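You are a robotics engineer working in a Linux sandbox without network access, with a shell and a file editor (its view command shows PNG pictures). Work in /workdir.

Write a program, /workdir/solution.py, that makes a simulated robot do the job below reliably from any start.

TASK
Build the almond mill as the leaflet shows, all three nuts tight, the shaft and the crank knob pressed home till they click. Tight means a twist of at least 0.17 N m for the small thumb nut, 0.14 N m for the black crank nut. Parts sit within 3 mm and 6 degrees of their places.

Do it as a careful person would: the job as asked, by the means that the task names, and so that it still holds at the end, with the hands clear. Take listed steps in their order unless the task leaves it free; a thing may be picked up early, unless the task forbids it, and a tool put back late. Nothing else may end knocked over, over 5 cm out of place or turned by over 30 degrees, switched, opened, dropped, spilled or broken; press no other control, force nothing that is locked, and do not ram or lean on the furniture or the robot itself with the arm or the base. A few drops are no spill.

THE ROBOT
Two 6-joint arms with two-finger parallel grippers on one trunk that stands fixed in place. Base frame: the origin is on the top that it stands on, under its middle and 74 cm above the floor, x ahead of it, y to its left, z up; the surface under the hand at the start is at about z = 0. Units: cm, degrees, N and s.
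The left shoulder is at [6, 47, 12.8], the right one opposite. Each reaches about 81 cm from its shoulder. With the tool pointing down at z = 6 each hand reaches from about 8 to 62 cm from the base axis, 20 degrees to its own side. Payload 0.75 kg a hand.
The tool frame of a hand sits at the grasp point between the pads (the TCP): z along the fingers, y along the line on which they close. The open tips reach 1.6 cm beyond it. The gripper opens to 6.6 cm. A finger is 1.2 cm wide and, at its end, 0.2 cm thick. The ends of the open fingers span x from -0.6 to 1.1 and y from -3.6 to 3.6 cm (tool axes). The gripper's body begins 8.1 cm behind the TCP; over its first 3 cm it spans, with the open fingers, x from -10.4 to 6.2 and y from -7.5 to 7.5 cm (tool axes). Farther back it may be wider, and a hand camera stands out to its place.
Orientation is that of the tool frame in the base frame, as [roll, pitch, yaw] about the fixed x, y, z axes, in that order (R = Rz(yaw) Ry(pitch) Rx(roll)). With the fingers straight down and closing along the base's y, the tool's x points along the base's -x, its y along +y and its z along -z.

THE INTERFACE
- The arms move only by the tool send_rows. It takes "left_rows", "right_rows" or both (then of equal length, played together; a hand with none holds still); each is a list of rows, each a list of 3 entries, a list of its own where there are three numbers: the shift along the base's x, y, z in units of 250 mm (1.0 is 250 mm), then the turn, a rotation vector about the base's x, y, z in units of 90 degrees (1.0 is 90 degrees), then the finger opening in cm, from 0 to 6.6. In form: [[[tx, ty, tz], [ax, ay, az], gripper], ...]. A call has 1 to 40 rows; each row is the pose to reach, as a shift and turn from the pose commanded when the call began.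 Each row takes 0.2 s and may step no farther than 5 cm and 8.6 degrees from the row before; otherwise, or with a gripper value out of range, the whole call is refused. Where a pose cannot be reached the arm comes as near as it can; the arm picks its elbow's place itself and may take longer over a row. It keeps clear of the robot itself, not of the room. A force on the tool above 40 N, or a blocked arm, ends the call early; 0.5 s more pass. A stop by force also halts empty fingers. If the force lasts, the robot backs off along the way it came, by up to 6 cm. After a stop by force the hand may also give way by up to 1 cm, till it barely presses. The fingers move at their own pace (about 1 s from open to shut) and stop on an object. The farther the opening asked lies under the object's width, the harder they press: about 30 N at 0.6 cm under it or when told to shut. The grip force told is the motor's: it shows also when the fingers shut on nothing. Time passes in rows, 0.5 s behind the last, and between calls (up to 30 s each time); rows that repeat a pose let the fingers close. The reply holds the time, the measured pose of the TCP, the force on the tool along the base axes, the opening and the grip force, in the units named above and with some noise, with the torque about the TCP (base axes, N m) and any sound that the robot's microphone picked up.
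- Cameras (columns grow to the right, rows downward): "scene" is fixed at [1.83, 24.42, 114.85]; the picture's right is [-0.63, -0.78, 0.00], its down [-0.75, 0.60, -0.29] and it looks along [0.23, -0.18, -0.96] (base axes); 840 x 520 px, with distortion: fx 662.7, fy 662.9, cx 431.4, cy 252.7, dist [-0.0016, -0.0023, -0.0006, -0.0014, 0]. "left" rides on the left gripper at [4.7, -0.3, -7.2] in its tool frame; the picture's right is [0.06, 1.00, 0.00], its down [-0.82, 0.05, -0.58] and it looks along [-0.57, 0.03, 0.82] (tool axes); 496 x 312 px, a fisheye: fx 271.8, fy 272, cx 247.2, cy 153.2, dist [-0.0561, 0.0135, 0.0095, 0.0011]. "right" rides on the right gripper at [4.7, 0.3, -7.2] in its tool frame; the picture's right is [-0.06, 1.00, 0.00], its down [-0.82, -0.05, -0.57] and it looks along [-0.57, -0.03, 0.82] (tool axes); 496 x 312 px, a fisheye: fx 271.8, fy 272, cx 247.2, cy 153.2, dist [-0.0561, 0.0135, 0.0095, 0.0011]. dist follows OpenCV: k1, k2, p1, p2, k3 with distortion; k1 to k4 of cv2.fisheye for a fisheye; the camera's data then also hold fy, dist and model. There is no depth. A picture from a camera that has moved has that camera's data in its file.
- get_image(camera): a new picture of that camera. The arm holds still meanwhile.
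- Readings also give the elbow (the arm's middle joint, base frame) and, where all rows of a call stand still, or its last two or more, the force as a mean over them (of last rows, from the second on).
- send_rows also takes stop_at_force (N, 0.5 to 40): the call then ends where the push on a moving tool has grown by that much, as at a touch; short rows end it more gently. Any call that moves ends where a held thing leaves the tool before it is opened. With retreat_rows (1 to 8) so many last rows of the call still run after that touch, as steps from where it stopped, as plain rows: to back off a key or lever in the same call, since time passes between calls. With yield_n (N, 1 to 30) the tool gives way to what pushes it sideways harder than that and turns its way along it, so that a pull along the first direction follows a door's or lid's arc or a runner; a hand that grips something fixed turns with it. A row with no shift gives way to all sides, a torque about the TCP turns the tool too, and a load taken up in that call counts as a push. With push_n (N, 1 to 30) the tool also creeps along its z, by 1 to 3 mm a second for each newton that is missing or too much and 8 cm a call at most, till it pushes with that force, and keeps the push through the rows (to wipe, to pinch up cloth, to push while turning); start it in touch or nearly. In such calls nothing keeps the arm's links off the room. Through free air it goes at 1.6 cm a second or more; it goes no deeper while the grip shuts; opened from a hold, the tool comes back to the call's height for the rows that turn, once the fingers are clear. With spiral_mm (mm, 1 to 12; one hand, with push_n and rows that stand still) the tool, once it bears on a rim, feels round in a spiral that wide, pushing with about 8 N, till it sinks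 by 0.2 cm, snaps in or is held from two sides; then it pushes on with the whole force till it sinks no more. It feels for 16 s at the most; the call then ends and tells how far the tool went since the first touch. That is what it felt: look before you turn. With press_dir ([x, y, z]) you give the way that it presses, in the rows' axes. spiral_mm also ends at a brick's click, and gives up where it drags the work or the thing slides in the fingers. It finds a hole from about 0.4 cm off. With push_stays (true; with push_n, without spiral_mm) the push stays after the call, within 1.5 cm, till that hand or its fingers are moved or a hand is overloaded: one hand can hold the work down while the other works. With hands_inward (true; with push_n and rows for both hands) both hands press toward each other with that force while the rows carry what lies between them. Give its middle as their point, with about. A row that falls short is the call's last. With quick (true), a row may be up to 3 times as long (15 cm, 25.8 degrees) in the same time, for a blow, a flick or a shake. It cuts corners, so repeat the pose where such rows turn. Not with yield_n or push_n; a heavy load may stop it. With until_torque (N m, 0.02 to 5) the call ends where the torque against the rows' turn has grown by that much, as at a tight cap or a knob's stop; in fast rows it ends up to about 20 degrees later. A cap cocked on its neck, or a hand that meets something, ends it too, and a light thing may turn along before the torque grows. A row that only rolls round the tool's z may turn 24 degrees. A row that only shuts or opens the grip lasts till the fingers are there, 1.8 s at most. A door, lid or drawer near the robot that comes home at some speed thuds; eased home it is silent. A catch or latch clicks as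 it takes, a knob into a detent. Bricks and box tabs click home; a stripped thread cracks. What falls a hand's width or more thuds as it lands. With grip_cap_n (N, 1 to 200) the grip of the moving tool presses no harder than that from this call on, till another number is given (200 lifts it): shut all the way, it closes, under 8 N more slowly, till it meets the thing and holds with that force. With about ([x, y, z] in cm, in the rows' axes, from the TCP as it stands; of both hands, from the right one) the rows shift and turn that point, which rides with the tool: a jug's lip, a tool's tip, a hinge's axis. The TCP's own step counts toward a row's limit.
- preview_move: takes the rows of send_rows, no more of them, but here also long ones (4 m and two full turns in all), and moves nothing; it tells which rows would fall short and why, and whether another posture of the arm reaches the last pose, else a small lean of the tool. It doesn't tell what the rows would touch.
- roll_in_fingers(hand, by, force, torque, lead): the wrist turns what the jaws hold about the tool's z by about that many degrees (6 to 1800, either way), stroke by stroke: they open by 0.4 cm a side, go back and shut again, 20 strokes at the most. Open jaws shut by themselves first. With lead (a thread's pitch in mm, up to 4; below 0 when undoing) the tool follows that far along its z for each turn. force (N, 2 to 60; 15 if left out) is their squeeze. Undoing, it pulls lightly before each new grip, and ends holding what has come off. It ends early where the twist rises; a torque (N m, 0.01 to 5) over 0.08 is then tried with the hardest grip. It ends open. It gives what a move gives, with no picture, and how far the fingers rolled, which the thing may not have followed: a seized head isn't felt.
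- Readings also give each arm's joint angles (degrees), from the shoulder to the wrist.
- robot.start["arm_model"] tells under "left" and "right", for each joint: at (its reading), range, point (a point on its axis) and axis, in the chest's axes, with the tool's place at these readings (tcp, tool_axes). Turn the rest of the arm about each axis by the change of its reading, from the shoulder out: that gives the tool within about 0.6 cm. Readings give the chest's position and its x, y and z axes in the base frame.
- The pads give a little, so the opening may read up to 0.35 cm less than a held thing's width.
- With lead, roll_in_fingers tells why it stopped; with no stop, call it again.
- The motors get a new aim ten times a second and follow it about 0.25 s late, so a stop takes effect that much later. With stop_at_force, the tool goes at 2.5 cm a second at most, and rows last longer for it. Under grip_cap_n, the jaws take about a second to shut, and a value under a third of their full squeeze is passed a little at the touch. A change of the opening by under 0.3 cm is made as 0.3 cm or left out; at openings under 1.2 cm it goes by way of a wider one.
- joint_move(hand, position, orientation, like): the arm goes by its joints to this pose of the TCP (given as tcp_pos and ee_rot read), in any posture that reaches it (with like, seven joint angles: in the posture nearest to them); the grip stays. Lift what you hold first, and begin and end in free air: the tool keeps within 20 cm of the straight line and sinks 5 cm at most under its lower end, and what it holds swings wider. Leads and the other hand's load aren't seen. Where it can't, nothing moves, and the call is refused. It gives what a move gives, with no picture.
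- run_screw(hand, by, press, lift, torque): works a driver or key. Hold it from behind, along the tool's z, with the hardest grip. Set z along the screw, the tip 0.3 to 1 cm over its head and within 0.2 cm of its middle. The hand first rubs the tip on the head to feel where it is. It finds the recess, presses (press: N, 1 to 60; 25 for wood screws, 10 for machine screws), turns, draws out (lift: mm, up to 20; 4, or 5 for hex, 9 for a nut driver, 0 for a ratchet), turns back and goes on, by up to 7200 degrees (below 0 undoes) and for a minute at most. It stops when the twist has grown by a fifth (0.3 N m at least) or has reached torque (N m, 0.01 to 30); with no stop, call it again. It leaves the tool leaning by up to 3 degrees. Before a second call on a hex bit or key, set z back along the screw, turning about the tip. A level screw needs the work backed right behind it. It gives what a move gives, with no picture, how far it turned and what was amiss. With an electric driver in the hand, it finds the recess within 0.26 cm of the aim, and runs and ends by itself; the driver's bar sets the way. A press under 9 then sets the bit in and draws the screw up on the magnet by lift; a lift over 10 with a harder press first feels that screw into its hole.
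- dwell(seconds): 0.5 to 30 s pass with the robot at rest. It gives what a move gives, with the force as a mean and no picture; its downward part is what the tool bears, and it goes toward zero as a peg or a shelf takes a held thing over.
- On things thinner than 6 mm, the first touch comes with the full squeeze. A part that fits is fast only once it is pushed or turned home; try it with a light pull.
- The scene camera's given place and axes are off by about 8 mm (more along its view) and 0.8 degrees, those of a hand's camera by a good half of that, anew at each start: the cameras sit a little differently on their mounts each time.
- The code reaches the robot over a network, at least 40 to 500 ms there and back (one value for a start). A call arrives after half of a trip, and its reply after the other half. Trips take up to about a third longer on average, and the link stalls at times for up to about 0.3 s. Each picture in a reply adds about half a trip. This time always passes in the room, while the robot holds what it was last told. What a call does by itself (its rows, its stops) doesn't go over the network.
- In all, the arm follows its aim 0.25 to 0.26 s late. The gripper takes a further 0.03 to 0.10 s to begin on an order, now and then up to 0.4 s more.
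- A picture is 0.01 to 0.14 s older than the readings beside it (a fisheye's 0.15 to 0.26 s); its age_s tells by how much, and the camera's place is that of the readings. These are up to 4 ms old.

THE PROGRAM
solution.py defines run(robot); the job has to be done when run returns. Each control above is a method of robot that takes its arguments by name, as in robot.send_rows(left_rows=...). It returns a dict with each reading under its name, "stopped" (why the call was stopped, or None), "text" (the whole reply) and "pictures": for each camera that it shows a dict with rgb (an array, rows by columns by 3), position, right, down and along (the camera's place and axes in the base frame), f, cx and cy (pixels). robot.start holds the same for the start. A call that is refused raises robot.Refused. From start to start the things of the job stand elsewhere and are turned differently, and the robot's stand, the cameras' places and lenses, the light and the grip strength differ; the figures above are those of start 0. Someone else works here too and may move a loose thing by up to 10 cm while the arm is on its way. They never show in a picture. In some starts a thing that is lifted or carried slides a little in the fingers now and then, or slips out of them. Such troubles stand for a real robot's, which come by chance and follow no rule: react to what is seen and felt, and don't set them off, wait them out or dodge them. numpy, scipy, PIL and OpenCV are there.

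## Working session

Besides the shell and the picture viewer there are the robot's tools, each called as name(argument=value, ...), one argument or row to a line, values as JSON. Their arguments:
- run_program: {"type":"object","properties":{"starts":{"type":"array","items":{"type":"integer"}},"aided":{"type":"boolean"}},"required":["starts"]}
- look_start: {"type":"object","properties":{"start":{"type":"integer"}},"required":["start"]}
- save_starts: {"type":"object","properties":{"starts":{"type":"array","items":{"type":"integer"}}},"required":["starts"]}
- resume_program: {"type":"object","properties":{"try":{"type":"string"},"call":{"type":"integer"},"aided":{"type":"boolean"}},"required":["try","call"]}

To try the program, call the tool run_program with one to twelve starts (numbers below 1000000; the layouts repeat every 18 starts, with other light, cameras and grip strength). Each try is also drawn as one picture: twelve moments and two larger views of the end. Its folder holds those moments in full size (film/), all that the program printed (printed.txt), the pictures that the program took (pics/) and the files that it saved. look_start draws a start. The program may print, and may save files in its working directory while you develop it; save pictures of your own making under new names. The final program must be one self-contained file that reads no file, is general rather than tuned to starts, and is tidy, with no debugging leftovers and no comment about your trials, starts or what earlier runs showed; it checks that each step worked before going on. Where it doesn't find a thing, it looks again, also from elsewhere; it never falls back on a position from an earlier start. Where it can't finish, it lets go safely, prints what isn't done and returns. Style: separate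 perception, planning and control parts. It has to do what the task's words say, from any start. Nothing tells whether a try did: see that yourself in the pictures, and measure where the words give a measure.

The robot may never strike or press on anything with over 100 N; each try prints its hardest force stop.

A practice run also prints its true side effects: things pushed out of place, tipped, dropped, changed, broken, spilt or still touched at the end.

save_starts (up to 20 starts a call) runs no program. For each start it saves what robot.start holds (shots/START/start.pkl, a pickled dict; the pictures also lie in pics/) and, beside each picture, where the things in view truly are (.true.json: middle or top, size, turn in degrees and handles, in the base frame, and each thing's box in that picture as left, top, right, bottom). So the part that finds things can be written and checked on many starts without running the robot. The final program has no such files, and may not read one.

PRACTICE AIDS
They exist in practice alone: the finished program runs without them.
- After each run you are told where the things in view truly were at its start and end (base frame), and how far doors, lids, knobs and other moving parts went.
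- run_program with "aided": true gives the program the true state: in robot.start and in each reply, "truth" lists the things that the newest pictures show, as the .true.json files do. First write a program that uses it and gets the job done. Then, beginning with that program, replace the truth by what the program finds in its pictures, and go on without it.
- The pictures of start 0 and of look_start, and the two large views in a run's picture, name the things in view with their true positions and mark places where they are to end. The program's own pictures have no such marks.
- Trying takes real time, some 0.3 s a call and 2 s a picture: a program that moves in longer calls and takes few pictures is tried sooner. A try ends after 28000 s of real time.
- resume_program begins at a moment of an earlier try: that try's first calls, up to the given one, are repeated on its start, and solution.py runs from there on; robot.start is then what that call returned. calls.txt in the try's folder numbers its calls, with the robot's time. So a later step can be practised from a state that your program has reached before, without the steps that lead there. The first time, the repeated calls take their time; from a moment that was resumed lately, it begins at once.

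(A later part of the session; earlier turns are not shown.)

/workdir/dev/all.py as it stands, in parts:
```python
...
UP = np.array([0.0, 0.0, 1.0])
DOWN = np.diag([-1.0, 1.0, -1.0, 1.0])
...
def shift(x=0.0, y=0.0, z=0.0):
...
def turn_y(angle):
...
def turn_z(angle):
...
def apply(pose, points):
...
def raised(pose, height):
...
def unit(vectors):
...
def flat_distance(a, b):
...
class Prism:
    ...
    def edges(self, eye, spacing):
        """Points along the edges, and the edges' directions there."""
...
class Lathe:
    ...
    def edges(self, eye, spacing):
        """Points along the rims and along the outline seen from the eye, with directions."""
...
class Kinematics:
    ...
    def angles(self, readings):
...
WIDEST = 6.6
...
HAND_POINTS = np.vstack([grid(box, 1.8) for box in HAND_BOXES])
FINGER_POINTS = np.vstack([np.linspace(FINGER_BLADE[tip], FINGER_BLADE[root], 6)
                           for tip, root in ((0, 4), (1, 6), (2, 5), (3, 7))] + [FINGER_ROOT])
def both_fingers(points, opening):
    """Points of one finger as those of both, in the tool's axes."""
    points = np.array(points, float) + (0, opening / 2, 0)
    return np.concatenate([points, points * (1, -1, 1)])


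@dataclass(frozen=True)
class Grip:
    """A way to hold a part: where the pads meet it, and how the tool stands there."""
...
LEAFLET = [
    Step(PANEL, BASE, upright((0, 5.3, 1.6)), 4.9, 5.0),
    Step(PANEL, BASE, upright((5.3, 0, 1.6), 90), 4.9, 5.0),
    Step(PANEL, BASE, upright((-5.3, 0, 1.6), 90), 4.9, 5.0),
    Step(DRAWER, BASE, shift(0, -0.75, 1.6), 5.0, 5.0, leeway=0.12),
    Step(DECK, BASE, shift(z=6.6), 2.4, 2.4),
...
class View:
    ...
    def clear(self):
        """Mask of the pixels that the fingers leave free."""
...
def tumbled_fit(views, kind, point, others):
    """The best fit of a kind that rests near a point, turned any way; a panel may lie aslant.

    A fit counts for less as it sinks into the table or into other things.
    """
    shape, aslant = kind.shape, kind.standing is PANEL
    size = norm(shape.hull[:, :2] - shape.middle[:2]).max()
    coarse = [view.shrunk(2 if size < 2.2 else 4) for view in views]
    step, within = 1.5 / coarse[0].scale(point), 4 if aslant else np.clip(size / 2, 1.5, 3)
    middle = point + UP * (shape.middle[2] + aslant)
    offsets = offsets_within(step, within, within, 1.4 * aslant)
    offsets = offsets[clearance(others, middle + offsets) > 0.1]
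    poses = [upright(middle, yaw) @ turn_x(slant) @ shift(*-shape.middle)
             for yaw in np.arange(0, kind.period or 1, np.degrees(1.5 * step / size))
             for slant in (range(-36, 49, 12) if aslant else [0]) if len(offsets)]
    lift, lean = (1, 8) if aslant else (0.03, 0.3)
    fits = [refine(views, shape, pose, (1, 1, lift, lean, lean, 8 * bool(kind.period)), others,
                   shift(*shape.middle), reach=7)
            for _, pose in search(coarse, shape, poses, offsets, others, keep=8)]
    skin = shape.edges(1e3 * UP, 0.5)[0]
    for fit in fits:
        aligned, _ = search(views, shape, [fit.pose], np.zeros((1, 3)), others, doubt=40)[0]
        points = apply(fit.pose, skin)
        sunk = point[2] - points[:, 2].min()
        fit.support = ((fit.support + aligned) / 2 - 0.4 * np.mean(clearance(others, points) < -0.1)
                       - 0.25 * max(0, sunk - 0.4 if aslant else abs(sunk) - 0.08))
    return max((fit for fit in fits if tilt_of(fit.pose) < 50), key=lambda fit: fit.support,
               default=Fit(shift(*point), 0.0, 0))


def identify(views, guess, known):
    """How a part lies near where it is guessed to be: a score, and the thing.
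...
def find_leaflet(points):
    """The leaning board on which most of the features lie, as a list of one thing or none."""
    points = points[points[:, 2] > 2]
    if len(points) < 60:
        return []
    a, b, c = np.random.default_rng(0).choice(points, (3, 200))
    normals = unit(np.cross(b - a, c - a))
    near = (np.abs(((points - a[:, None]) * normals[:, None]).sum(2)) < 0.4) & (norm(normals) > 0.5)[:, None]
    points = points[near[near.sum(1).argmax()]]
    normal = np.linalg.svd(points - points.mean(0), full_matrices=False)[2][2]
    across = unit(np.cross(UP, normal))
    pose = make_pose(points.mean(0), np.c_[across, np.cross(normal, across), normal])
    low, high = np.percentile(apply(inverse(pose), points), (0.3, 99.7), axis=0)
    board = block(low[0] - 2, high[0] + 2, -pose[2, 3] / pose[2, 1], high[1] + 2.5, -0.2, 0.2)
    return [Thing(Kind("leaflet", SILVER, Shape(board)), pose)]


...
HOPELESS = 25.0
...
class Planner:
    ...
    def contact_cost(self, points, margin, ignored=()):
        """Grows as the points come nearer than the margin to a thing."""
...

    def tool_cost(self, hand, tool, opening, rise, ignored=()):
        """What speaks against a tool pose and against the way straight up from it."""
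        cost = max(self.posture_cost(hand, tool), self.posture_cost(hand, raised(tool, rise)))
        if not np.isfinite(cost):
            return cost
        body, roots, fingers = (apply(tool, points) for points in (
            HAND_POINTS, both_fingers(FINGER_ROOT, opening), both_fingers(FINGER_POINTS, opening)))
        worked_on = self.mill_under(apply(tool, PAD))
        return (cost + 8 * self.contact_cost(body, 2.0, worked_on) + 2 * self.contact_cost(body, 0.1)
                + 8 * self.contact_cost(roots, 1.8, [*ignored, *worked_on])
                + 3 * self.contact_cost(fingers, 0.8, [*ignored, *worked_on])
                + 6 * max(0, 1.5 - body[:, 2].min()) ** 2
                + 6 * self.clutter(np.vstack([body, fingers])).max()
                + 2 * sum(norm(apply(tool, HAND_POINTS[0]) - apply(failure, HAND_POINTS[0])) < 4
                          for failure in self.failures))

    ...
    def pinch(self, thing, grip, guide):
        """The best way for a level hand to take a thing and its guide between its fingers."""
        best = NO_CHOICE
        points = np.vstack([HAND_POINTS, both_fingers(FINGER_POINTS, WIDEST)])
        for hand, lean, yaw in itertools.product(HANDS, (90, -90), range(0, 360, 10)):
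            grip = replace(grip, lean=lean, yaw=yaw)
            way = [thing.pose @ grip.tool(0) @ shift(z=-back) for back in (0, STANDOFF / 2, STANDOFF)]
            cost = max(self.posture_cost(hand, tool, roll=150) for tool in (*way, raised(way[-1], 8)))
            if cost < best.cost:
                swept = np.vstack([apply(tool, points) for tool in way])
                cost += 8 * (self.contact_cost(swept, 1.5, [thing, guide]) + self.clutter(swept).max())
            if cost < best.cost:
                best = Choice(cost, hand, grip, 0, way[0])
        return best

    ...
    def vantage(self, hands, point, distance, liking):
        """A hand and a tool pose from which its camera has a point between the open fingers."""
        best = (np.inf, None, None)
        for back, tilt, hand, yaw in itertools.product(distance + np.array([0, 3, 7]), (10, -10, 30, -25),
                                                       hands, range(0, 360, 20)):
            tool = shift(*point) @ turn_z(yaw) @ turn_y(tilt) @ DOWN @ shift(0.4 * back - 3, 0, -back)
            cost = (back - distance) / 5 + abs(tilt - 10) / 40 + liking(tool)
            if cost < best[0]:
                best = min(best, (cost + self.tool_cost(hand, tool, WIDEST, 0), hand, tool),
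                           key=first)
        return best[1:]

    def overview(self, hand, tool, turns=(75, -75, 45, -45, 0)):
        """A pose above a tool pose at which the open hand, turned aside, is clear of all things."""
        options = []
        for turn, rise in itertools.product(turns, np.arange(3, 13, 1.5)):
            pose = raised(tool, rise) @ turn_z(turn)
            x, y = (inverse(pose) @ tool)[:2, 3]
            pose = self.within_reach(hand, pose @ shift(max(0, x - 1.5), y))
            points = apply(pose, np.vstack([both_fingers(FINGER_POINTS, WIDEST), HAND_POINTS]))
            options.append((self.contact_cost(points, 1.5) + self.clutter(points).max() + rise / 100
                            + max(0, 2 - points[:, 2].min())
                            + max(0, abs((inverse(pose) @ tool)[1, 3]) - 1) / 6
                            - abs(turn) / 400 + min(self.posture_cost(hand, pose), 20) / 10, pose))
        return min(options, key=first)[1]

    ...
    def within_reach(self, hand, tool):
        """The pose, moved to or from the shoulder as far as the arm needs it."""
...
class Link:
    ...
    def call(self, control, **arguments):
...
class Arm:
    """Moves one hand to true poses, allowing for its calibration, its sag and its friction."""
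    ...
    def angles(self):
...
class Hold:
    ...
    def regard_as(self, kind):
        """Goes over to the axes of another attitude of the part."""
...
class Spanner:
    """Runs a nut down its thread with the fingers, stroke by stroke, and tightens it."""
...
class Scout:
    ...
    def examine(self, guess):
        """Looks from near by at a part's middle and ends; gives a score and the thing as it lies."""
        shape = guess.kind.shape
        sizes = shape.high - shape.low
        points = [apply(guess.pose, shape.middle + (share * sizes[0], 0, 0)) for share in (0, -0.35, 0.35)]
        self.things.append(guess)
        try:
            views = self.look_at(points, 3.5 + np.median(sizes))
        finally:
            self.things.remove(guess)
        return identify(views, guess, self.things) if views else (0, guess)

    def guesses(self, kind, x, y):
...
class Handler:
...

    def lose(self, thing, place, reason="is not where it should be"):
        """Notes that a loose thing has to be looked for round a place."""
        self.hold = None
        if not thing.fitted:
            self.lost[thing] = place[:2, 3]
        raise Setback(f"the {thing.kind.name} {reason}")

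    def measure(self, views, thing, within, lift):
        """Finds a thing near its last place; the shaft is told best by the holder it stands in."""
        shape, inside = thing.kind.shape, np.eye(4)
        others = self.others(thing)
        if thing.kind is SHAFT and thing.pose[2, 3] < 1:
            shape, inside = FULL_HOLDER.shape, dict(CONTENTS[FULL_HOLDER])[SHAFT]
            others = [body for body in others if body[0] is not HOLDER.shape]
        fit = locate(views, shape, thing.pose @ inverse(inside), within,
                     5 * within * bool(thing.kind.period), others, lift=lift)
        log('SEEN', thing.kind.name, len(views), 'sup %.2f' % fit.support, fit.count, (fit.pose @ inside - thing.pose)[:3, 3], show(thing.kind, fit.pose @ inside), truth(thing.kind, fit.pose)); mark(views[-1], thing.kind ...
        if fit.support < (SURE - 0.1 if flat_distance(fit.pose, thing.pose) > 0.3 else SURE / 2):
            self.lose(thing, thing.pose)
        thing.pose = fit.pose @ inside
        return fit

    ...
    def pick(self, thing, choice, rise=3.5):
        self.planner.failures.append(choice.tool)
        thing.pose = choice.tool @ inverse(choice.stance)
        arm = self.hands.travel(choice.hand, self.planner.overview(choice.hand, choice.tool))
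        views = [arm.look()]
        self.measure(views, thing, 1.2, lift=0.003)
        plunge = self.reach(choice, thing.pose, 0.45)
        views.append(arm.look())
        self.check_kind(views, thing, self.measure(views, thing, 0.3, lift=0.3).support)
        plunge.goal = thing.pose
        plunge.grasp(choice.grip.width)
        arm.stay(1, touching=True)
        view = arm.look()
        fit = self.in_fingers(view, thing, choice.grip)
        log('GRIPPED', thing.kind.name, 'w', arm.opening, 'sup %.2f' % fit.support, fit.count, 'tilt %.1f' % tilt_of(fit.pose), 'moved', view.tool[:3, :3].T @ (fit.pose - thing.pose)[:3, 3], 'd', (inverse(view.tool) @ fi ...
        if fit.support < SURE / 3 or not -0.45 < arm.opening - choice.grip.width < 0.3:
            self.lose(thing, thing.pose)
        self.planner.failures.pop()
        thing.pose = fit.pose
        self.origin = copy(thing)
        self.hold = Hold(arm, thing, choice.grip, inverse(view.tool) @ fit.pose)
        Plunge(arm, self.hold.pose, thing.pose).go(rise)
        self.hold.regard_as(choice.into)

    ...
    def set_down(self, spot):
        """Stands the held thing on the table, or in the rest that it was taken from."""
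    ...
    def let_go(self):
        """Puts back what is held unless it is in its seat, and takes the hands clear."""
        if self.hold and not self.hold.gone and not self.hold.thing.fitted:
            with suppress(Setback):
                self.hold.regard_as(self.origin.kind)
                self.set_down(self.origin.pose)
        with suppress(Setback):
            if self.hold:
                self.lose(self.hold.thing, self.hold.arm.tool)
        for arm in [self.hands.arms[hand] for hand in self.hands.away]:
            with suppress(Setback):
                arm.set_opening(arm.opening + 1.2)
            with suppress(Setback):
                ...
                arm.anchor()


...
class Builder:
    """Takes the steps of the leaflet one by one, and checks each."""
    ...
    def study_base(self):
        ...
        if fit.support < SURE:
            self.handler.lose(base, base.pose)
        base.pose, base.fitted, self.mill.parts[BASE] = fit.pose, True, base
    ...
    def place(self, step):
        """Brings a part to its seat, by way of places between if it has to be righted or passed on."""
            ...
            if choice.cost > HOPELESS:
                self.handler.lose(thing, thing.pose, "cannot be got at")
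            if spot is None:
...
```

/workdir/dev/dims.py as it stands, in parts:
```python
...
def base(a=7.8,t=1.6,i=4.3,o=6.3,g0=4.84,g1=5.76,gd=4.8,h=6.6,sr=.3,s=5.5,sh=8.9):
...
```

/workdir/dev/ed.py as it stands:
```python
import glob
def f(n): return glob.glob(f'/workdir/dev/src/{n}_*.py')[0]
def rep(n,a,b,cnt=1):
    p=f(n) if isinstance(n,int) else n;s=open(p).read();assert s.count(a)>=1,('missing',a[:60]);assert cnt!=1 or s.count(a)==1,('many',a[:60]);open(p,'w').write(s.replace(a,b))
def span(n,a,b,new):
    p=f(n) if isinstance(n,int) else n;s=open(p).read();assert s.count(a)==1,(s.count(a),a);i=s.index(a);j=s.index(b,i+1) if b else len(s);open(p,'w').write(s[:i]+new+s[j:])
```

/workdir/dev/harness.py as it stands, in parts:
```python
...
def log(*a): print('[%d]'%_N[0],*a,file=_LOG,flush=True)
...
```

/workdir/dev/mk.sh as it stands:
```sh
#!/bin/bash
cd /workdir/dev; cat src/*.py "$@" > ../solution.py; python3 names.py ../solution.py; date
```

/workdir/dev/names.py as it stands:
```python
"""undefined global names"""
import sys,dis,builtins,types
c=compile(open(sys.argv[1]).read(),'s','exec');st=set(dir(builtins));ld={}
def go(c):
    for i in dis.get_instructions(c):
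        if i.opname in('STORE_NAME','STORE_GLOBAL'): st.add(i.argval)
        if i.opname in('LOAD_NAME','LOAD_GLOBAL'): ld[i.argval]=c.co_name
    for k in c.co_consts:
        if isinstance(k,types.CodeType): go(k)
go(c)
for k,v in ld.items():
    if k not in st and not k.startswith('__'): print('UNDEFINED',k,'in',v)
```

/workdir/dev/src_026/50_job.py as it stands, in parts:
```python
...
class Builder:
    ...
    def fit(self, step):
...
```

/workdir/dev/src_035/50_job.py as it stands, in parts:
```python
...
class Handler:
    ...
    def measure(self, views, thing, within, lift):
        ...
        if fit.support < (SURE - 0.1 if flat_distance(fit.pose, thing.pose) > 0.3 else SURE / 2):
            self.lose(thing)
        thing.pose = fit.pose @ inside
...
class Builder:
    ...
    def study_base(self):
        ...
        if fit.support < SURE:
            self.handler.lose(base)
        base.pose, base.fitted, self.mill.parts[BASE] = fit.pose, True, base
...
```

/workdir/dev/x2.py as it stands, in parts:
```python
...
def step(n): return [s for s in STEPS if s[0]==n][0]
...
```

```bash
cd /workdir/dev; cp -r src src_037; python3 - <<'E'
from ed import *
rep(30,'''    def tool_cost(self, hand''','''    def obstruction(self, tools, points, margin, ignored=()):
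        """How much things and clutter are in the way of points that ride through tool poses."""
        swept = np.vstack([apply(tool, points) for tool in tools])
        return self.contact_cost(swept, margin, ignored) + self.clutter(swept).max()

    def tool_cost(self, hand''')
rep(30,'''        points = np.vstack([HAND_POINTS, both_fingers(FINGER_POINTS, WIDEST)])
        for hand, lean''','''        for hand, lean''')
rep(30,'''                swept = np.vstack([apply(tool, points) for tool in way])
                cost += 8 * (self.contact_cost(swept, 1.5, [thing, guide]) + self.clutter(swept).max())
''','''                cost += 8 * self.obstruction(way, OPEN_HAND, 1.5, [thing, guide])
''')
span(30,'''        best = (np.inf, None, None)
        for back, tilt''','''    def overview''','''        best = (HOPELESS / 3, None, None)
        for farther, tilt, hand, yaw in itertools.product((0, 3, 7, 12), (10, -10, 30, -25), hands,
                                                          range(0, 360, 20)):
            back = distance + farther
            tool = shift(*point) @ turn_z(yaw) @ turn_y(tilt) @ DOWN @ shift(0.4 * back - 3, 0, -back)
            cost = farther / 5 + abs(tilt - 10) / 40 + liking(tool)
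            if cost < best[0]:
                cost += self.tool_cost(hand, tool, WIDEST, 0)
            if cost < best[0]:
                way = [self.within_reach(hand, raised(tool, rise)) for rise in (0, 4, 8, 12)]
                if self.obstruction(way, OPEN_HAND, 1.5) < 0.3:
                    best = cost, hand, tool
        return best[1:]

''')
rep(30,'''            points = apply(pose, np.vstack([both_fingers(FINGER_POINTS, WIDEST), HAND_POINTS]))
            options.append((self.contact_cost(points, 1.5) + self.clutter(points).max() + rise / 100
                            + max(0, 2 - points[:, 2].min())
''','''            options.append((self.obstruction([pose], OPEN_HAND, 1.5) + rise / 100
                            + max(0, 2 - apply(pose, OPEN_HAND)[:, 2].min())
''')
rep(15,'''    return np.concatenate([points, points * (1, -1, 1)])
''','''    return np.concatenate([points, points * (1, -1, 1)])


OPEN_HAND = np.vstack([HAND_POINTS, both_fingers(FINGER_POINTS, WIDEST)])
''')
rep(24,'''    across = unit(np.cross(UP, normal))
''','''    normal *= np.sign(normal[2])
    across = unit(np.cross(UP, normal))
''')
rep(24,'high[1] + 2.5, -0.2, 0.2)','high[1] + 2.5, -12, 0.2)')
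rep(24,'''"""The leaning board on which most of the features lie, as a list of one thing or none."""''','''"""The leaning board on which most features lie, with its prop, as a list of one thing or none."""''')
rep(24,'''    skin = shape.edges(1e3 * UP, 0.5)[0]
''','''    skin = shape.edges(1e3 * UP, 0.5)[0]
    bulk = np.vstack([skin, (skin + shape.middle) / 2])
''')
rep(24,'points = apply(fit.pose, skin)','points = apply(fit.pose, bulk)')
rep(24,'- 0.4 * np.mean(clearance','- 0.6 * np.mean(clearance')
rep(50,'''        return identify(views, guess, self.things) if views else (0, guess)
''','''        score, thing = identify(views, guess, self.things) if views else (0, guess)
        failures = sum(flat_distance(tool, thing.pose) < 1 + thing.kind.shape.radius
                       for tool in self.hands.planner.failures)
        return score - 0.06 * max(0, failures - 1), thing
''')
rep(50,'''        self.planner.failures.append(choice.tool)
''','''        self.planner.failures.append(choice.tool)
        if thing.kind.righted:
            self.doubt(thing, thing.pose)
''')
rep(50,'''        self.planner.failures.pop()
''','''        self.planner.failures.clear()
        self.lost.pop(thing, None)
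''')
rep(50,'''    def lose(self, thing, place, reason="is not where it should be"):
        """Notes that a loose thing has to be looked for round a place."""
        self.hold = None
        if not thing.fitted:
            self.lost[thing] = place[:2, 3]
''','''    def doubt(self, thing, place):
        """Notes that a loose thing has to be looked for round a place."""
        if not thing.fitted:
            self.lost[thing] = place[:2, 3]

    def lose(self, thing, reason="is not where it should be"):
        self.doubt(thing, thing.pose)
''')
rep(50,'self.lose(thing, thing.pose)','self.lose(thing)',2)
rep(50,'self.handler.lose(base, base.pose)','self.handler.lose(base)')
rep(50,'self.handler.lose(thing, thing.pose, "cannot','self.handler.lose(thing, "cannot')
rep(50,'''        if self.hold and not self.hold.gone and not self.hold.thing.fitted:
            with suppress(Setback):
                self.hold.regard_as(self.origin.kind)
                self.set_down(self.origin.pose)
        with suppress(Setback):
            if self.hold:
                self.lose(self.hold.thing, self.hold.arm.tool)
''','''        if hold := self.hold:
            if not hold.gone and not hold.thing.fitted:
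                with suppress(Setback):
                    hold.regard_as(self.origin.kind)
                    self.set_down(self.origin.pose)
            self.hold = None
            self.doubt(hold.thing, hold.arm.tool)
''')
E
grep -n "lose(\|failures" src/*.py | cut -c1-150; cat ../runs/037_start72/printed.txt | tail; python3 - <<'E'
import pickle,glob
fs=sorted(glob.glob('/workdir/runs/037_start72/v*.pkl'),key=lambda f:int(f.split('/v')[-1][:-4]))
t=pickle.load(open(fs[-1],'rb'))[-1]
for x in t: print(x)
E
```

```text
src/30_plan.py:49:        self.nearest, self.failures = NEAREST - 2, []
src/30_plan.py:96:                          for failure in self.failures))
src/50_job.py:75:        failures = sum(flat_distance(tool, thing.pose) < 1 + thing.kind.shape.radius
src/50_job.py:76:                       for tool in self.hands.planner.failures)
src/50_job.py:77:        return score - 0.06 * max(0, failures - 1), thing
src/50_job.py:129:    def lose(self, thing, reason="is not where it should be"):
src/50_job.py:144:            self.lose(thing)
src/50_job.py:170:        self.planner.failures.append(choice.tool)
src/50_job.py:187:            self.lose(thing)
src/50_job.py:188:        self.planner.failures.clear()
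src/50_job.py:417:            self.handler.lose(base)
src/50_job.py:453:                self.handler.lose(thing, "cannot be got at")
{'name': 'mill base', 'centre': [35.1, 9.7, 4.5], 'size': [15.6, 15.6, 8.9], 'yaw': -81.0, 'tilt': 0, 'foot_top_z': [0.0, 8.9]}
{'name': 'side panel', 'centre': [40.4, 10.5, 4.1], 'size': [9.4, 0.8, 5.0], 'yaw': -81.0, 'tilt': 0, 'foot_top_z': [1.6, 6.6]}
{'name': 'side panel', 'centre': [36.0, 4.4, 4.1], 'size': [9.4, 0.8, 5.0], 'yaw': 9.0, 'tilt': 0, 'foot_top_z': [1.6, 6.6]}
{'name': 'side panel', 'centre': [34.3, 14.9, 4.1], 'size': [9.4, 0.8, 5.0], 'yaw': 9.0, 'tilt': 0, 'foot_top_z': [1.6, 6.6]}
{'name': 'meal drawer', 'centre': [33.7, 9.4, 4.0], 'size': [8.2, 12.6, 4.7], 'yaw': -81.0, 'tilt': 0, 'foot_top_z': [1.6, 6.3]}
{'name': 'green deck plate', 'centre': [35.2, 9.6, 7.7], 'size': [13.4, 13.4, 2.2], 'yaw': 99.0, 'tilt': 0, 'foot_top_z': [6.6, 8.8]}
{'name': 'cone burr', 'centre': [35.3, 9.6, 9.3], 'size': [2.9, 2.9, 2.1], 'yaw': -104.0, 'tilt': 0, 'foot_top_z': [8.2, 10.3]}
{'name': 'ring burr', 'centre': [35.2, 9.6, 8.7], 'size': [4.6, 4.6, 2.2], 'yaw': -153.0, 'tilt': 0, 'foot_top_z': [7.6, 9.8]}
{'name': 'feed worm', 'centre': [35.2, 9.7, 11.4], 'size': [2.1, 2.1, 2.2], 'yaw': 0.0, 'tilt': 0, 'foot_top_z': [10.3, 12.5]}
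{'name': 'copper hopper', 'centre': [35.2, 9.6, 11.2], 'size': [9.2, 9.2, 4.8], 'yaw': -104.0, 'tilt': 0, 'foot_top_z': [8.8, 13.6]}
{'name': 'black bridge', 'centre': [35.2, 9.7, 13.8], 'size': [10.6, 2.4, 1.3], 'yaw': -81.0, 'tilt': 0, 'foot_top_z': [13.1, 14.4]}
{'name': 'brass bush', 'centre': [35.2, 9.7, 14.5], 'size': [2.4, 2.4, 1.5], 'yaw': 90.0, 'tilt': 0, 'foot_top_z': [13.7, 15.2]}
{'name': 'mill crank', 'centre': [35.8, 6.3, 16.2], 'size': [9.0, 2.3, 2.2], 'yaw': -81.0, 'tilt': 2, 'foot_top_z': [15.0, 17.5]}
{'name': 'copper spacer', 'centre': [35.2, 9.6, 16.8], 'size': [2.2, 2.2, 0.8], 'yaw': 66.0, 'tilt': 2, 'foot_top_z': [16.4, 17.3]}
{'name': 'small thumb nut', 'centre': [28.9, 14.3, 8.3], 'size': [2.5, 2.5, 1.5], 'yaw': 168.0, 'tilt': 0, 'foot_top_z': [7.6, 9.1]}
{'name': 'small thumb nut', 'centre': [41.4, 5.1, 8.3], 'size': [2.5, 2.5, 1.5], 'yaw': 15.0, 'tilt': 0, 'foot_top_z': [7.6, 9.1]}
```

```bash
cd /workdir/dev; for r in 037_start71 037_start73; do f=../runs/$r/log.txt; a=$(grep -n "CHECKPOINT 16" $f | cut -d: -f1); b=$(grep -n "CHECKPOINT 17" $f | cut -d: -f1); echo $r; sed -n "$a,${b}p" $f | grep -E "screw|tighten|SCREW|BOTTOM|CRANK" | cut -c1-100 | tail -62; done; cat tr.py
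```

```text
037_start71
[1586]   tighten aim -136.2 lag 0.61 Tz 0.25 [ 0.01 -0.15  0.34] 2.66
[1587]   tighten aim -131.2 lag 0.74 Tz 0.14 [-0.02 -0.2   0.34] 2.65
[1588]   tighten aim -126.2 lag 0.44 Tz 0.22 [-0.07 -0.3   0.32] 2.61
[1589]   tighten aim -120.2 lag 0.92 Tz 0.27 [-0.12 -0.43  0.32] 2.57
[1595]   screw aim -135 Tz 0.11 [-0.01 -0.11  0.22] 2.66
[1596]   screw aim -117 Tz 0.16 [-0.16 -0.37  0.19] 2.63
[1602]   tighten aim -150.2 lag 0.40 Tz 0.11 [-0.   -0.03  0.24] 2.68
[1603]   tighten aim -147.2 lag 0.47 Tz 0.14 [-0.01  0.    0.25] 2.68
[1604]   tighten aim -144.2 lag 0.36 Tz 0.14 [-0.03  0.03  0.25] 2.68
[1605]   tighten aim -140.2 lag 0.39 Tz 0.10 [-0.04  0.06  0.24] 2.66
[1606]   tighten aim -136.2 lag 0.08 Tz 0.10 [-0.03  0.01  0.25] 2.63
[1607]   tighten aim -131.2 lag 0.57 Tz 0.18 [-0.02  0.06  0.24] 2.63
[1608]   tighten aim -126.2 lag 0.20 Tz 0.12 [-0.02  0.03  0.25] 2.61
[1609]   tighten aim -120.2 lag 1.01 Tz 0.24 [-0.01  0.06  0.25] 2.63
[1614]   screw aim -135 Tz 0.11 [-0.01 -0.22  0.3 ] 2.68
[1615]   screw aim -117 Tz 0.01 [-0.28 -0.68  0.33] 2.41
[1621]   tighten aim -150.2 lag 0.63 Tz 0.12 [-0.   -0.07  0.35] 2.61
[1622]   tighten aim -147.2 lag 0.42 Tz 0.11 [-0.   -0.06  0.34] 2.61
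[1623]   tighten aim -144.2 lag 0.31 Tz 0.10 [-0.01 -0.04  0.34] 2.61
[1624]   tighten aim -140.2 lag 0.50 Tz 0.14 [-0.01 -0.03  0.34] 2.63
[1625]   tighten aim -136.2 lag 0.70 Tz 0.12 [-0.02 -0.02  0.34] 2.63
[1626]   tighten aim -131.2 lag 0.39 Tz 0.13 [-0.01 -0.02  0.34] 2.63
[1627]   tighten aim -126.2 lag 0.66 Tz 0.20 [-0.02 -0.03  0.35] 2.63
[1628]   tighten aim -120.2 lag 0.45 Tz 0.30 [-0.05 -0.09  0.35] 2.65
[1633]   screw aim -135 Tz 0.06 [-0.04 -0.35  0.37] 2.63
[1638]   tighten aim -150.0 lag 0.54 Tz 0.10 [ 0.04 -0.07  0.4 ] 2.63
[1639]   tighten aim -147.0 lag 0.50 Tz 0.10 [ 0.04 -0.07  0.4 ] 2.63
[1640]   tighten aim -144.0 lag 0.50 Tz 0.13 [ 0.04 -0.07  0.4 ] 2.63
[1641]   tighten aim -140.0 lag 0.61 Tz 0.18 [ 0.03 -0.07  0.4 ] 2.63
[1642]   tighten aim -136.0 lag 0.74 Tz 0.19 [ 0.02 -0.09  0.4 ] 2.63
[1643]   tighten aim -131.0 lag 0.54 Tz 0.27 [-0.01 -0.16  0.4 ] 2.63
[1644]   tighten aim -126.0 lag 0.66 Tz 0.28 [-0.03 -0.21  0.41] 2.65
[1645]   tighten aim -120.0 lag 0.02 Tz 0.07 [-0.11 -0.29  0.4 ] 2.59
[1645] SCREW False (np.float64(-153.0), np.float64(153.0))
[1663]   screw aim -98 Tz 0.11 [-0.41 -0.56 -0.18] 2.52
[1669]   tighten aim -150.2 lag 0.57 Tz 0.15 [-0.   -0.02 -0.04] 2.68
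[1670]   tighten aim -147.2 lag 0.53 Tz 0.18 [-0.   -0.03 -0.04] 2.68
[1671]   tighten aim -144.2 lag 0.43 Tz 0.20 [ 0.01 -0.04 -0.04] 2.68
[1672]   tighten aim -140.2 lag 0.56 Tz 0.21 [-0.   -0.05 -0.02] 2.68
[1673]   tighten aim -136.2 lag 0.62 Tz 0.17 [-0.01 -0.05 -0.02] 2.68
[1674]   tighten aim -131.2 lag 0.44 Tz 0.16 [-0.02 -0.06 -0.01] 2.68
[1675]   tighten aim -126.2 lag 0.59 Tz 0.14 [-0.02 -0.06 -0.01] 2.68
[1676]   tighten aim -120.2 lag 0.03 Tz 0.11 [-0.03 -0.14  0.02] 2.63
[1682]   screw aim -98 Tz 0.10 [-0.58 -0.74 -0.12] 2.32
[1687]   tighten aim -150.0 lag 0.31 Tz 0.10 [-0.03 -0.03 -0.08] 2.68
[1688]   tighten aim -147.0 lag 0.21 Tz 0.10 [-0.03 -0.03 -0.08] 2.66
[1689]   tighten aim -144.0 lag 0.32 Tz 0.11 [-0.04 -0.04 -0.08] 2.65
[1690]   tighten aim -140.0 lag 0.12 Tz 0.10 [-0.04 -0.08 -0.08] 2.63
[1691]   tighten aim -136.0 lag 0.37 Tz 0.14 [-0.02 -0.1  -0.1 ] 2.63
[1692]   tighten aim -131.0 lag 0.38 Tz 0.16 [-0.03 -0.1  -0.09] 2.61
[1693]   tighten aim -126.0 lag 0.48 Tz 0.13 [-0.03 -0.1  -0.09] 2.61
[1694]   tighten aim -120.0 lag 0.57 Tz 0.16 [-0.03 -0.08 -0.07] 2.63
[1699]   screw aim -98 Tz 0.11 [-0.61 -0.81 -0.  ] 2.2
[1705]   tighten aim -150.2 lag 0.33 Tz 0.16 [0.02 0.   0.07] 2.61
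[1706]   tighten aim -147.2 lag 0.47 Tz 0.21 [0.01 0.02 0.07] 2.61
[1707]   tighten aim -144.2 lag 0.47 Tz 0.17 [0.02 0.01 0.07] 2.61
[1708]   tighten aim -140.2 lag 0.45 Tz 0.19 [-0.01  0.06  0.07] 2.63
[1709]   tighten aim -136.2 lag 0.75 Tz 0.22 [-0.    0.05  0.07] 2.63
[1710]   tighten aim -131.2 lag 0.93 Tz 0.32 [-0.01  0.03  0.07] 2.65
[1712] SCREW True (np.float64(-153.0), np.float64(153.0))
[1717] CRANK sup 0.68 338 astray -21.0 goal -1.9 ([38.6, 18.2, 16.2], -22.0, 2) ([35.5, 19.3, 4.5], 
[1730] CRANK sup 0.59 332 astray -0.1 goal -2.3 ([38.8, 19.3, 16.2], -2.0, 2) ([35.5, 19.3, 4.5], -2
037_start73
[1344]   screw aim 133 Tz 0.11 [ 0.22 -0.03 -0.07] 2.72
[1349]   screw aim -135 Tz 0.11 [ 0.05 -0.1   0.04] 2.64
[1350]   screw aim -117 Tz 0.10 [ 0.05 -0.11  0.01] 2.64
[1351]   screw aim -99 Tz 0.07 [ 0.03 -0.09  0.  ] 2.64
[1352]   screw aim -81 Tz 0.12 [ 0.01 -0.07 -0.01] 2.64
[1353]   screw aim -63 Tz 0.13 [-0.07 -0.02  0.01] 2.65
[1354]   screw aim -45 Tz 0.10 [-0.07  0.01  0.  ] 2.64
[1355]   screw aim -27 Tz 0.05 [-0.02  0.03 -0.01] 2.65
[1356]   screw aim -9 Tz 0.10 [-0.01  0.06 -0.01] 2.64
[1357]   screw aim 9 Tz 0.09 [ 0.02  0.08 -0.02] 2.64
[1358]   screw aim 27 Tz 0.09 [ 0.07  0.1  -0.01] 2.64
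[1359]   screw aim 45 Tz 0.11 [ 0.1   0.09 -0.02] 2.64
[1360]   screw aim 63 Tz 0.09 [ 0.09  0.07 -0.03] 2.64
[1361]   screw aim 81 Tz 0.09 [ 0.11  0.06 -0.04] 2.64
[1362]   screw aim 99 Tz 0.11 [ 0.13  0.04 -0.04] 2.64
[1363]   screw aim 117 Tz 0.10 [ 0.15  0.04 -0.05] 2.64
[1364]   screw aim 133 Tz 0.09 [ 0.15  0.01 -0.06] 2.64
[1369]   screw aim -135 Tz 0.12 [ 0.03 -0.14  0.05] 2.72
[1370]   screw aim -117 Tz 0.13 [-0.02 -0.12  0.05] 2.72
[1371]   screw aim -99 Tz 0.12 [-0.05 -0.11  0.04] 2.72
[1372]   screw aim -81 Tz 0.11 [-0.06 -0.08  0.04] 2.72
[1373]   screw aim -63 Tz 0.12 [-0.07 -0.04  0.03] 2.72
[1374]   screw aim -45 Tz 0.07 [-0.07  0.01  0.04] 2.72
[1375]   screw aim -27 Tz 0.12 [-0.05  0.06  0.03] 2.72
[1376]   screw aim -9 Tz 0.09 [-0.03  0.09  0.01] 2.72
[1377]   screw aim 9 Tz 0.14 [-0.    0.11  0.01] 2.72
[1378]   screw aim 27 Tz 0.05 [ 0.04  0.13 -0.  ] 2.72
[1379]   screw aim 45 Tz 0.10 [ 0.08  0.13 -0.  ] 2.72
[1380]   screw aim 63 Tz 0.09 [ 0.13  0.11 -0.  ] 2.72
[1381]   screw aim 81 Tz 0.07 [ 0.16  0.09 -0.  ] 2.72
[1382]   screw aim 99 Tz 0.07 [ 0.18  0.06 -0.02] 2.72
[1383]   screw aim 117 Tz 0.09 [ 0.2   0.02 -0.03] 2.72
[1384]   screw aim 133 Tz 0.07 [ 0.21 -0.02 -0.03] 2.72
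[1390]   screw aim -135 Tz 0.14 [ 0.05 -0.06  0.01] 2.64
[1391]   screw aim -117 Tz 0.07 [ 0.02 -0.05  0.  ] 2.64
[1392]   screw aim -99 Tz 0.10 [-0.   -0.01 -0.01] 2.65
[1393]   screw aim -81 Tz 0.10 [-0.01 -0.   -0.02] 2.64
[1394]   screw aim -63 Tz 0.14 [-0.01  0.02 -0.02] 2.64
[1395]   screw aim -45 Tz 0.10 [-0.02  0.03 -0.02] 2.64
[1396]   screw aim -27 Tz 0.06 [-0.02  0.02 -0.05] 2.64
[1397]   screw aim -9 Tz 0.10 [-0.01  0.04 -0.05] 2.64
[1398]   screw aim 9 Tz 0.10 [ 0.01  0.05 -0.06] 2.64
[1399]   screw aim 27 Tz 0.09 [ 0.03  0.06 -0.06] 2.64
[1400]   screw aim 45 Tz 0.07 [ 0.06  0.08 -0.05] 2.64
[1401]   screw aim 63 Tz 0.13 [ 0.09  0.07 -0.05] 2.65
[1402]   screw aim 81 Tz 0.28 [ 0.09  0.04 -0.06] 2.65
[1407]   tighten aim -150.0 lag 0.26 Tz 0.10 [ 0.08 -0.18  0.21] 2.65
[1408]   tighten aim -147.0 lag 0.33 Tz 0.12 [ 0.06 -0.19  0.21] 2.65
[1409]   tighten aim -144.0 lag 0.34 Tz 0.24 [ 0.05 -0.19  0.21] 2.65
[1410]   tighten aim -140.0 lag 0.00 Tz 0.20 [ 0.04 -0.19  0.21] 2.65
[1411]   tighten aim -136.0 lag 0.31 Tz 0.16 [ 0.03 -0.18  0.22] 2.65
[1412]   tighten aim -131.0 lag 0.09 Tz 0.27 [ 0.02 -0.2   0.22] 2.65
[1413]   tighten aim -126.0 lag 0.50 Tz 0.17 [ 0.01 -0.2   0.22] 2.65
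[1414]   tighten aim -120.0 lag 0.63 Tz 0.21 [-0.03 -0.18  0.21] 2.65
[1420]   screw aim -135 Tz 0.17 [-0.09 -0.44  0.15] 2.63
[1426]   tighten aim -150.2 lag 0.51 Tz 0.28 [ 0.1  -0.15  0.14] 2.63
[1427]   tighten aim -147.2 lag 0.42 Tz 0.27 [ 0.09 -0.14  0.14] 2.63
[1428]   tighten aim -144.2 lag 0.43 Tz 0.26 [ 0.08 -0.14  0.14] 2.63
[1429]   tighten aim -140.2 lag 0.87 Tz 0.37 [ 0.06 -0.16  0.14] 2.63
[1431] SCREW True (np.float64(-153.0), np.float64(153.0))
[1436] CRANK sup 0.66 357 astray -14.9 goal -73.7 ([27.9, 9.4, 16.2], -90.0, 2) ([27.8, 12.8, 4.5], 
[1449] CRANK sup 0.64 356 astray -0.7 goal -73.8 ([28.6, 9.5, 16.2], -76.0, 2) ([27.8, 12.8, 4.5], -
import sys,glob,pickle
run,a=sys.argv[1],int(sys.argv[2]); names=sys.argv[3].split(',')
d='/workdir/runs/%s_start%s/'%tuple(run.split('_'))
ns=sorted(int(f.split('/v')[-1][:-4]) for f in glob.glob(d+'v*.pkl'))
last=None
for n in ns:
    if n<a: continue
    T=pickle.load(open(d+'v%d.pkl'%n,'rb'))[-1]
    s=' | '.join('%s %s y%s t%s'%(t['name'].split()[-1],t['centre'],t['yaw'],t['tilt']) for k in names for t in T if k in t['name'])
    if s!=last: print(n,s)
    last=s
```

```bash
cd /workdir/dev; for r in 71 73 74; do f=../runs/037_start$r/log.txt; a=$(grep "CHECKPOINT 15" $f | cut -d] -f1 | tr -d '['); grep "CHECKPOINT 1[67]" $f; python3 tr.py 037_$r $a 'shaft,crank nut,mill crank,spacer,bush,worm' | sed -E 's/\[[^]]*\]//g'; done; ls ../runs/037_start73/state_16*; for r in ../runs/03[3-6]*; do echo $r $(ls $r | grep state_16); done | sort -k2 | head -8
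```

```text
[1323] CHECKPOINT 16 cpu 130 13:15:34
[1730] CHECKPOINT 17 cpu 138 13:29:36
1260 crank  y-2.0 t5 | spacer  y-56.0 t0 | bush  y-115.0 t0 | worm  y-96.0 t0
1276 crank  y-2.0 t5 | spacer  y-55.0 t1 | bush  y-115.0 t0 | worm  y-96.0 t0
1285 crank  y-2.0 t5 | spacer  y-54.0 t0 | bush  y-115.0 t0 | worm  y-96.0 t0
1306 crank  y-2.0 t5 | spacer  y-53.0 t2 | bush  y-115.0 t0 | worm  y-96.0 t0
1309 crank  y-2.0 t5 | spacer  y-40.0 t1 | bush  y-115.0 t0 | worm  y-96.0 t0
1321 crank  y-2.0 t5 | spacer  y-40.0 t5 | bush  y-115.0 t0 | worm  y-96.0 t0
1650 crank  y-20.0 t2 | spacer  y-80.0 t2 | bush  y-120.0 t0 | worm  y-96.0 t0
1715 crank  y-22.0 t2 | spacer  y-86.0 t2 | bush  y-121.0 t0 | worm  y-96.0 t0
1728 crank  y-2.0 t2 | spacer  y-72.0 t2 | bush  y-120.0 t0 | worm  y-96.0 t0
1761 crank  y-3.0 t2 | spacer  y-72.0 t2 | bush  y-120.0 t1 | worm  y-96.0 t0
1773 crank  y-3.0 t2 | spacer  y-72.0 t2 | bush  y-120.0 t0 | worm  y-96.0 t0
[1242] CHECKPOINT 16 cpu 135 13:15:45
[1449] CHECKPOINT 17 cpu 142 13:24:05
1208 crank  y-75.0 t5 | spacer  y-62.0 t0 | bush  y38.0 t0 | worm  y-37.0 t0
1224 crank  y-75.0 t5 | spacer  y-50.0 t0 | bush  y38.0 t0 | worm  y-37.0 t0
1227 crank  y-75.0 t5 | spacer  y10.0 t0 | bush  y38.0 t0 | worm  y-37.0 t0
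1240 crank  y-75.0 t5 | spacer  y10.0 t5 | bush  y38.0 t0 | worm  y-37.0 t0
1434 crank  y-90.0 t2 | spacer  y-10.0 t2 | bush  y37.0 t0 | worm  y-37.0 t0
1447 crank  y-76.0 t2 | spacer  y2.0 t2 | bush  y37.0 t0 | worm  y-37.0 t0
1513 crank  y-75.0 t2 | spacer  y2.0 t2 | bush  y37.0 t1 | worm  y-37.0 t0
1527 crank  y-76.0 t2 | spacer  y2.0 t2 | bush  y37.0 t0 | worm  y-37.0 t0
[1507] CHECKPOINT 16 cpu 138 13:21:05
[1805] CHECKPOINT 17 cpu 145 13:31:43
1469 crank  y-90.0 t5 | spacer  y90.0 t0 | bush  y22.0 t0 | worm  y97.0 t0
1488 crank  y-90.0 t5 | spacer  y121.0 t1 | bush  y22.0 t0 | worm  y97.0 t0
1505 crank  y-90.0 t5 | spacer  y121.0 t5 | bush  y22.0 t0 | worm  y97.0 t0
1790 crank  y-117.0 t2 | spacer  y78.0 t2 | bush  y18.0 t0 | worm  y97.0 t0
1803 crank  y-90.0 t2 | spacer  y81.0 t2 | bush  y20.0 t0 | worm  y97.0 t0
1838 crank  y-89.0 t2 | spacer  y81.0 t2 | bush  y20.0 t1 | worm  y97.0 t0
1852 crank  y-89.0 t2 | spacer  y81.0 t2 | bush  y20.0 t0 | worm  y97.0 t0
../runs/037_start73/state_16_1242.pkl
../runs/034_start50
../runs/034_start51
../runs/034_start52
../runs/035_start54
../runs/035_start55
../runs/035_start56
../runs/035_start57
../runs/035_start58
```

```bash
cd /workdir/dev; cat > x15.py <<'E'

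LEAFLET[:]=[LEAFLET[i] for i in (4,5,6,7,16)]
Builder.turn_crank_back=lambda s:None
def _tr(arm,tag):
    arm.link.call('get_image',camera='left')
    g=lambda n:[(t['yaw'],t['centre'][2]) for t in TRUTH if t['name']==n]
    log('TR',tag,'wrist %.1f'%arm.angles[5],'Tz %.2f'%arm.torque,'nut',g('black crank nut'),'shaft',g('mill shaft'),'base',g('mill base'),'thumb',g('small thumb nut'))
_roll=Arm.roll;_ON=[]
def _r(self,a,*k,**kw):
    _roll(self,a,*k,**kw)
    if _ON and self.ordered_opening==0:
        keep=dict(self.link.readings);t=self.torque;_tr(self,'%.2f'%t);self.link.readings.update(keep)
Arm.roll=_r
_sc=Spanner.screw
def _s2(self,torque):
    _ON[:]=[1]*(torque<.15)
    return _sc(self,torque)
Spanner.screw=_s2
_ti=Spanner._tighten
def _t2(self,torque):
    k=_ON[:];_ON[:]=[1];r=_ti(self,torque);_ON[:]=k;return r
Spanner._tighten=_t2
_tg=Builder.tighten
def _t3(self,thing,step):
    log('PRE_TIGHTEN',step.kind.name)
    _tg(self,thing,step)
Builder.tighten=_t3
E
./mk.sh harness.py x15.py
```

```text
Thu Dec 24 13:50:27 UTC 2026
```

run_program(
  starts=[73,71],
  aided=true,
)

```text
start 73: the program ran to its end; ended at 1203 s after 863 calls; force stops 0; side effects: none; picture: runs/038_start73/film.png
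truly, at the start (base frame, cm): mill base middle [27.8, 12.8, 4.5], turned -75.0 degrees; side panel middle [40.6, 26.5, 2.9], turned -90.0 degrees; side panel middle [44.6, 26.5, 2.9], turned -90.0 degrees; side panel middle [48.6, 26.5, 2.9], turned -90.0 degrees; meal drawer middle [24.4, 35.3, 2.4], turned 2.0 degrees; green deck plate middle [45.1, 49.9, 1.1], turned -162.0 degrees; cone burr middle [11.3, 8.7, 1.1], turned -105.0 degrees; ring burr middle [20.5, -3.9, 1.1], turned -61.0 degrees; feed worm middle [31.2, -16.0, 1.1], turned -91.0 degrees; copper hopper middle [54.1, -21.6, 2.4], turned 99.0 degrees; black bridge middle [39.8, -8.1, 0.7], turned 112.0 degrees; brass bush middle [47.4, 11.1, 0.8], turned 48.0 degrees; mill crank middle [24.0, -15.9, 1.1], turned -75.0 degrees; copper spacer middle [42.0, 13.3, 0.4], turned -62.0 degrees; small thumb nut middle [33.6, 27.7, 0.8], turned 126.0 degrees; small thumb nut middle [7.9, 15.0, 0.8], turned 90.0 degrees
truly, at the end (base frame, cm): mill base middle [27.8, 12.8, 4.5], turned -75.0 degrees; side panel middle [40.6, 26.5, 2.9], turned -90.0 degrees; side panel middle [44.6, 26.5, 2.9], turned -90.0 degrees; side panel middle [48.6, 26.5, 2.9], turned -90.0 degrees; meal drawer middle [24.4, 35.3, 2.4], turned 2.0 degrees; green deck plate middle [27.8, 12.8, 7.7], turned 105.0 degrees; cone burr middle [11.3, 8.8, 1.1], turned -105.0 degrees; ring burr middle [20.5, -3.9, 1.1], turned -61.0 degrees; feed worm middle [31.2, -16.0, 1.1], turned -91.0 degrees; copper hopper middle [54.1, -21.6, 2.4], turned 99.0 degrees; black bridge middle [39.8, -8.1, 0.7], turned 112.0 degrees; brass bush middle [47.4, 11.1, 0.8], turned 48.0 degrees; mill crank middle [24.0, -15.9, 1.1], turned -75.0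 degrees; copper spacer middle [42.0, 13.3, 0.4], turned -62.0 degrees; small thumb nut middle [21.0, 16.7, 8.3], turned 65.0 degrees; small thumb nut middle [34.5, 9.0, 8.3], turned 82.0 degrees
Stopped: the mill shaft does not click home. Not done: mill shaft, black crank nut.

start 71: the program ran to its end; ended at 1003 s after 999 calls; force stops 0; side effects: none; picture: runs/038_start71/film.png
truly, at the start (base frame, cm): mill base middle [35.5, 19.3, 4.5], turned -2.0 degrees; side panel middle [40.6, 36.5, 2.9], turned -90.0 degrees; side panel middle [44.6, 36.5, 2.9], turned -90.0 degrees; side panel middle [48.6, 36.5, 2.9], turned -90.0 degrees; meal drawer middle [35.9, 56.0, 2.4], turned -103.0 degrees; green deck plate middle [56.8, 53.9, 1.1], turned -73.0 degrees; cone burr middle [37.7, -9.2, 1.1], turned -81.0 degrees; ring burr middle [29.5, -6.1, 1.1], turned 37.0 degrees; feed worm middle [8.3, 32.8, 1.1], turned -6.0 degrees; copper hopper middle [48.7, -9.7, 2.4], turned -114.0 degrees; black bridge middle [37.8, 3.3, 0.7], turned 1.0 degrees; brass bush middle [15.6, 10.8, 0.8], turned -145.0 degrees; mill crank middle [19.1, -8.9, 1.1], turned -51.0 degrees; copper spacer middle [24.5, 3.4, 0.4], turned -56.0 degrees; small thumb nut middle [24.8, 52.7, 0.8], turned -19.0 degrees; small thumb nut middle [30.2, 40.9, 0.8], turned 44.0 degrees
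truly, at the end (base frame, cm): mill base middle [35.5, 19.4, 4.5], turned -2.0 degrees; side panel middle [40.6, 36.5, 2.9], turned -90.0 degrees; side panel middle [44.6, 36.5, 2.9], turned -90.0 degrees; side panel middle [48.6, 36.5, 2.9], turned -90.0 degrees; meal drawer middle [35.9, 56.0, 2.4], turned -103.0 degrees; green deck plate middle [35.5, 19.4, 7.7], turned -2.0 degrees; cone burr middle [37.7, -9.2, 1.1], turned -81.0 degrees; ring burr middle [29.5, -6.1, 1.1], turned 37.0 degrees; feed worm middle [8.3, 32.8, 1.1], turned -6.0 degrees; copper hopper middle [48.7, -9.7, 2.4], turned -114.0 degrees; black bridge middle [37.8, 3.3, 0.7], turned 1.0 degrees; brass bush middle [15.6, 10.8, 0.8], turned -145.0 degrees; mill crank middle [19.1, -8.9, 1.1], turned -51.0 degrees; copper spacer middle [24.5, 3.4, 0.4], turned -56.0 degrees; small thumb nut middle [29.8, 14.1, 8.3], turned 35.0 degrees; small thumb nut middle [41.2, 24.6, 8.3], turned 5.0 degrees
```

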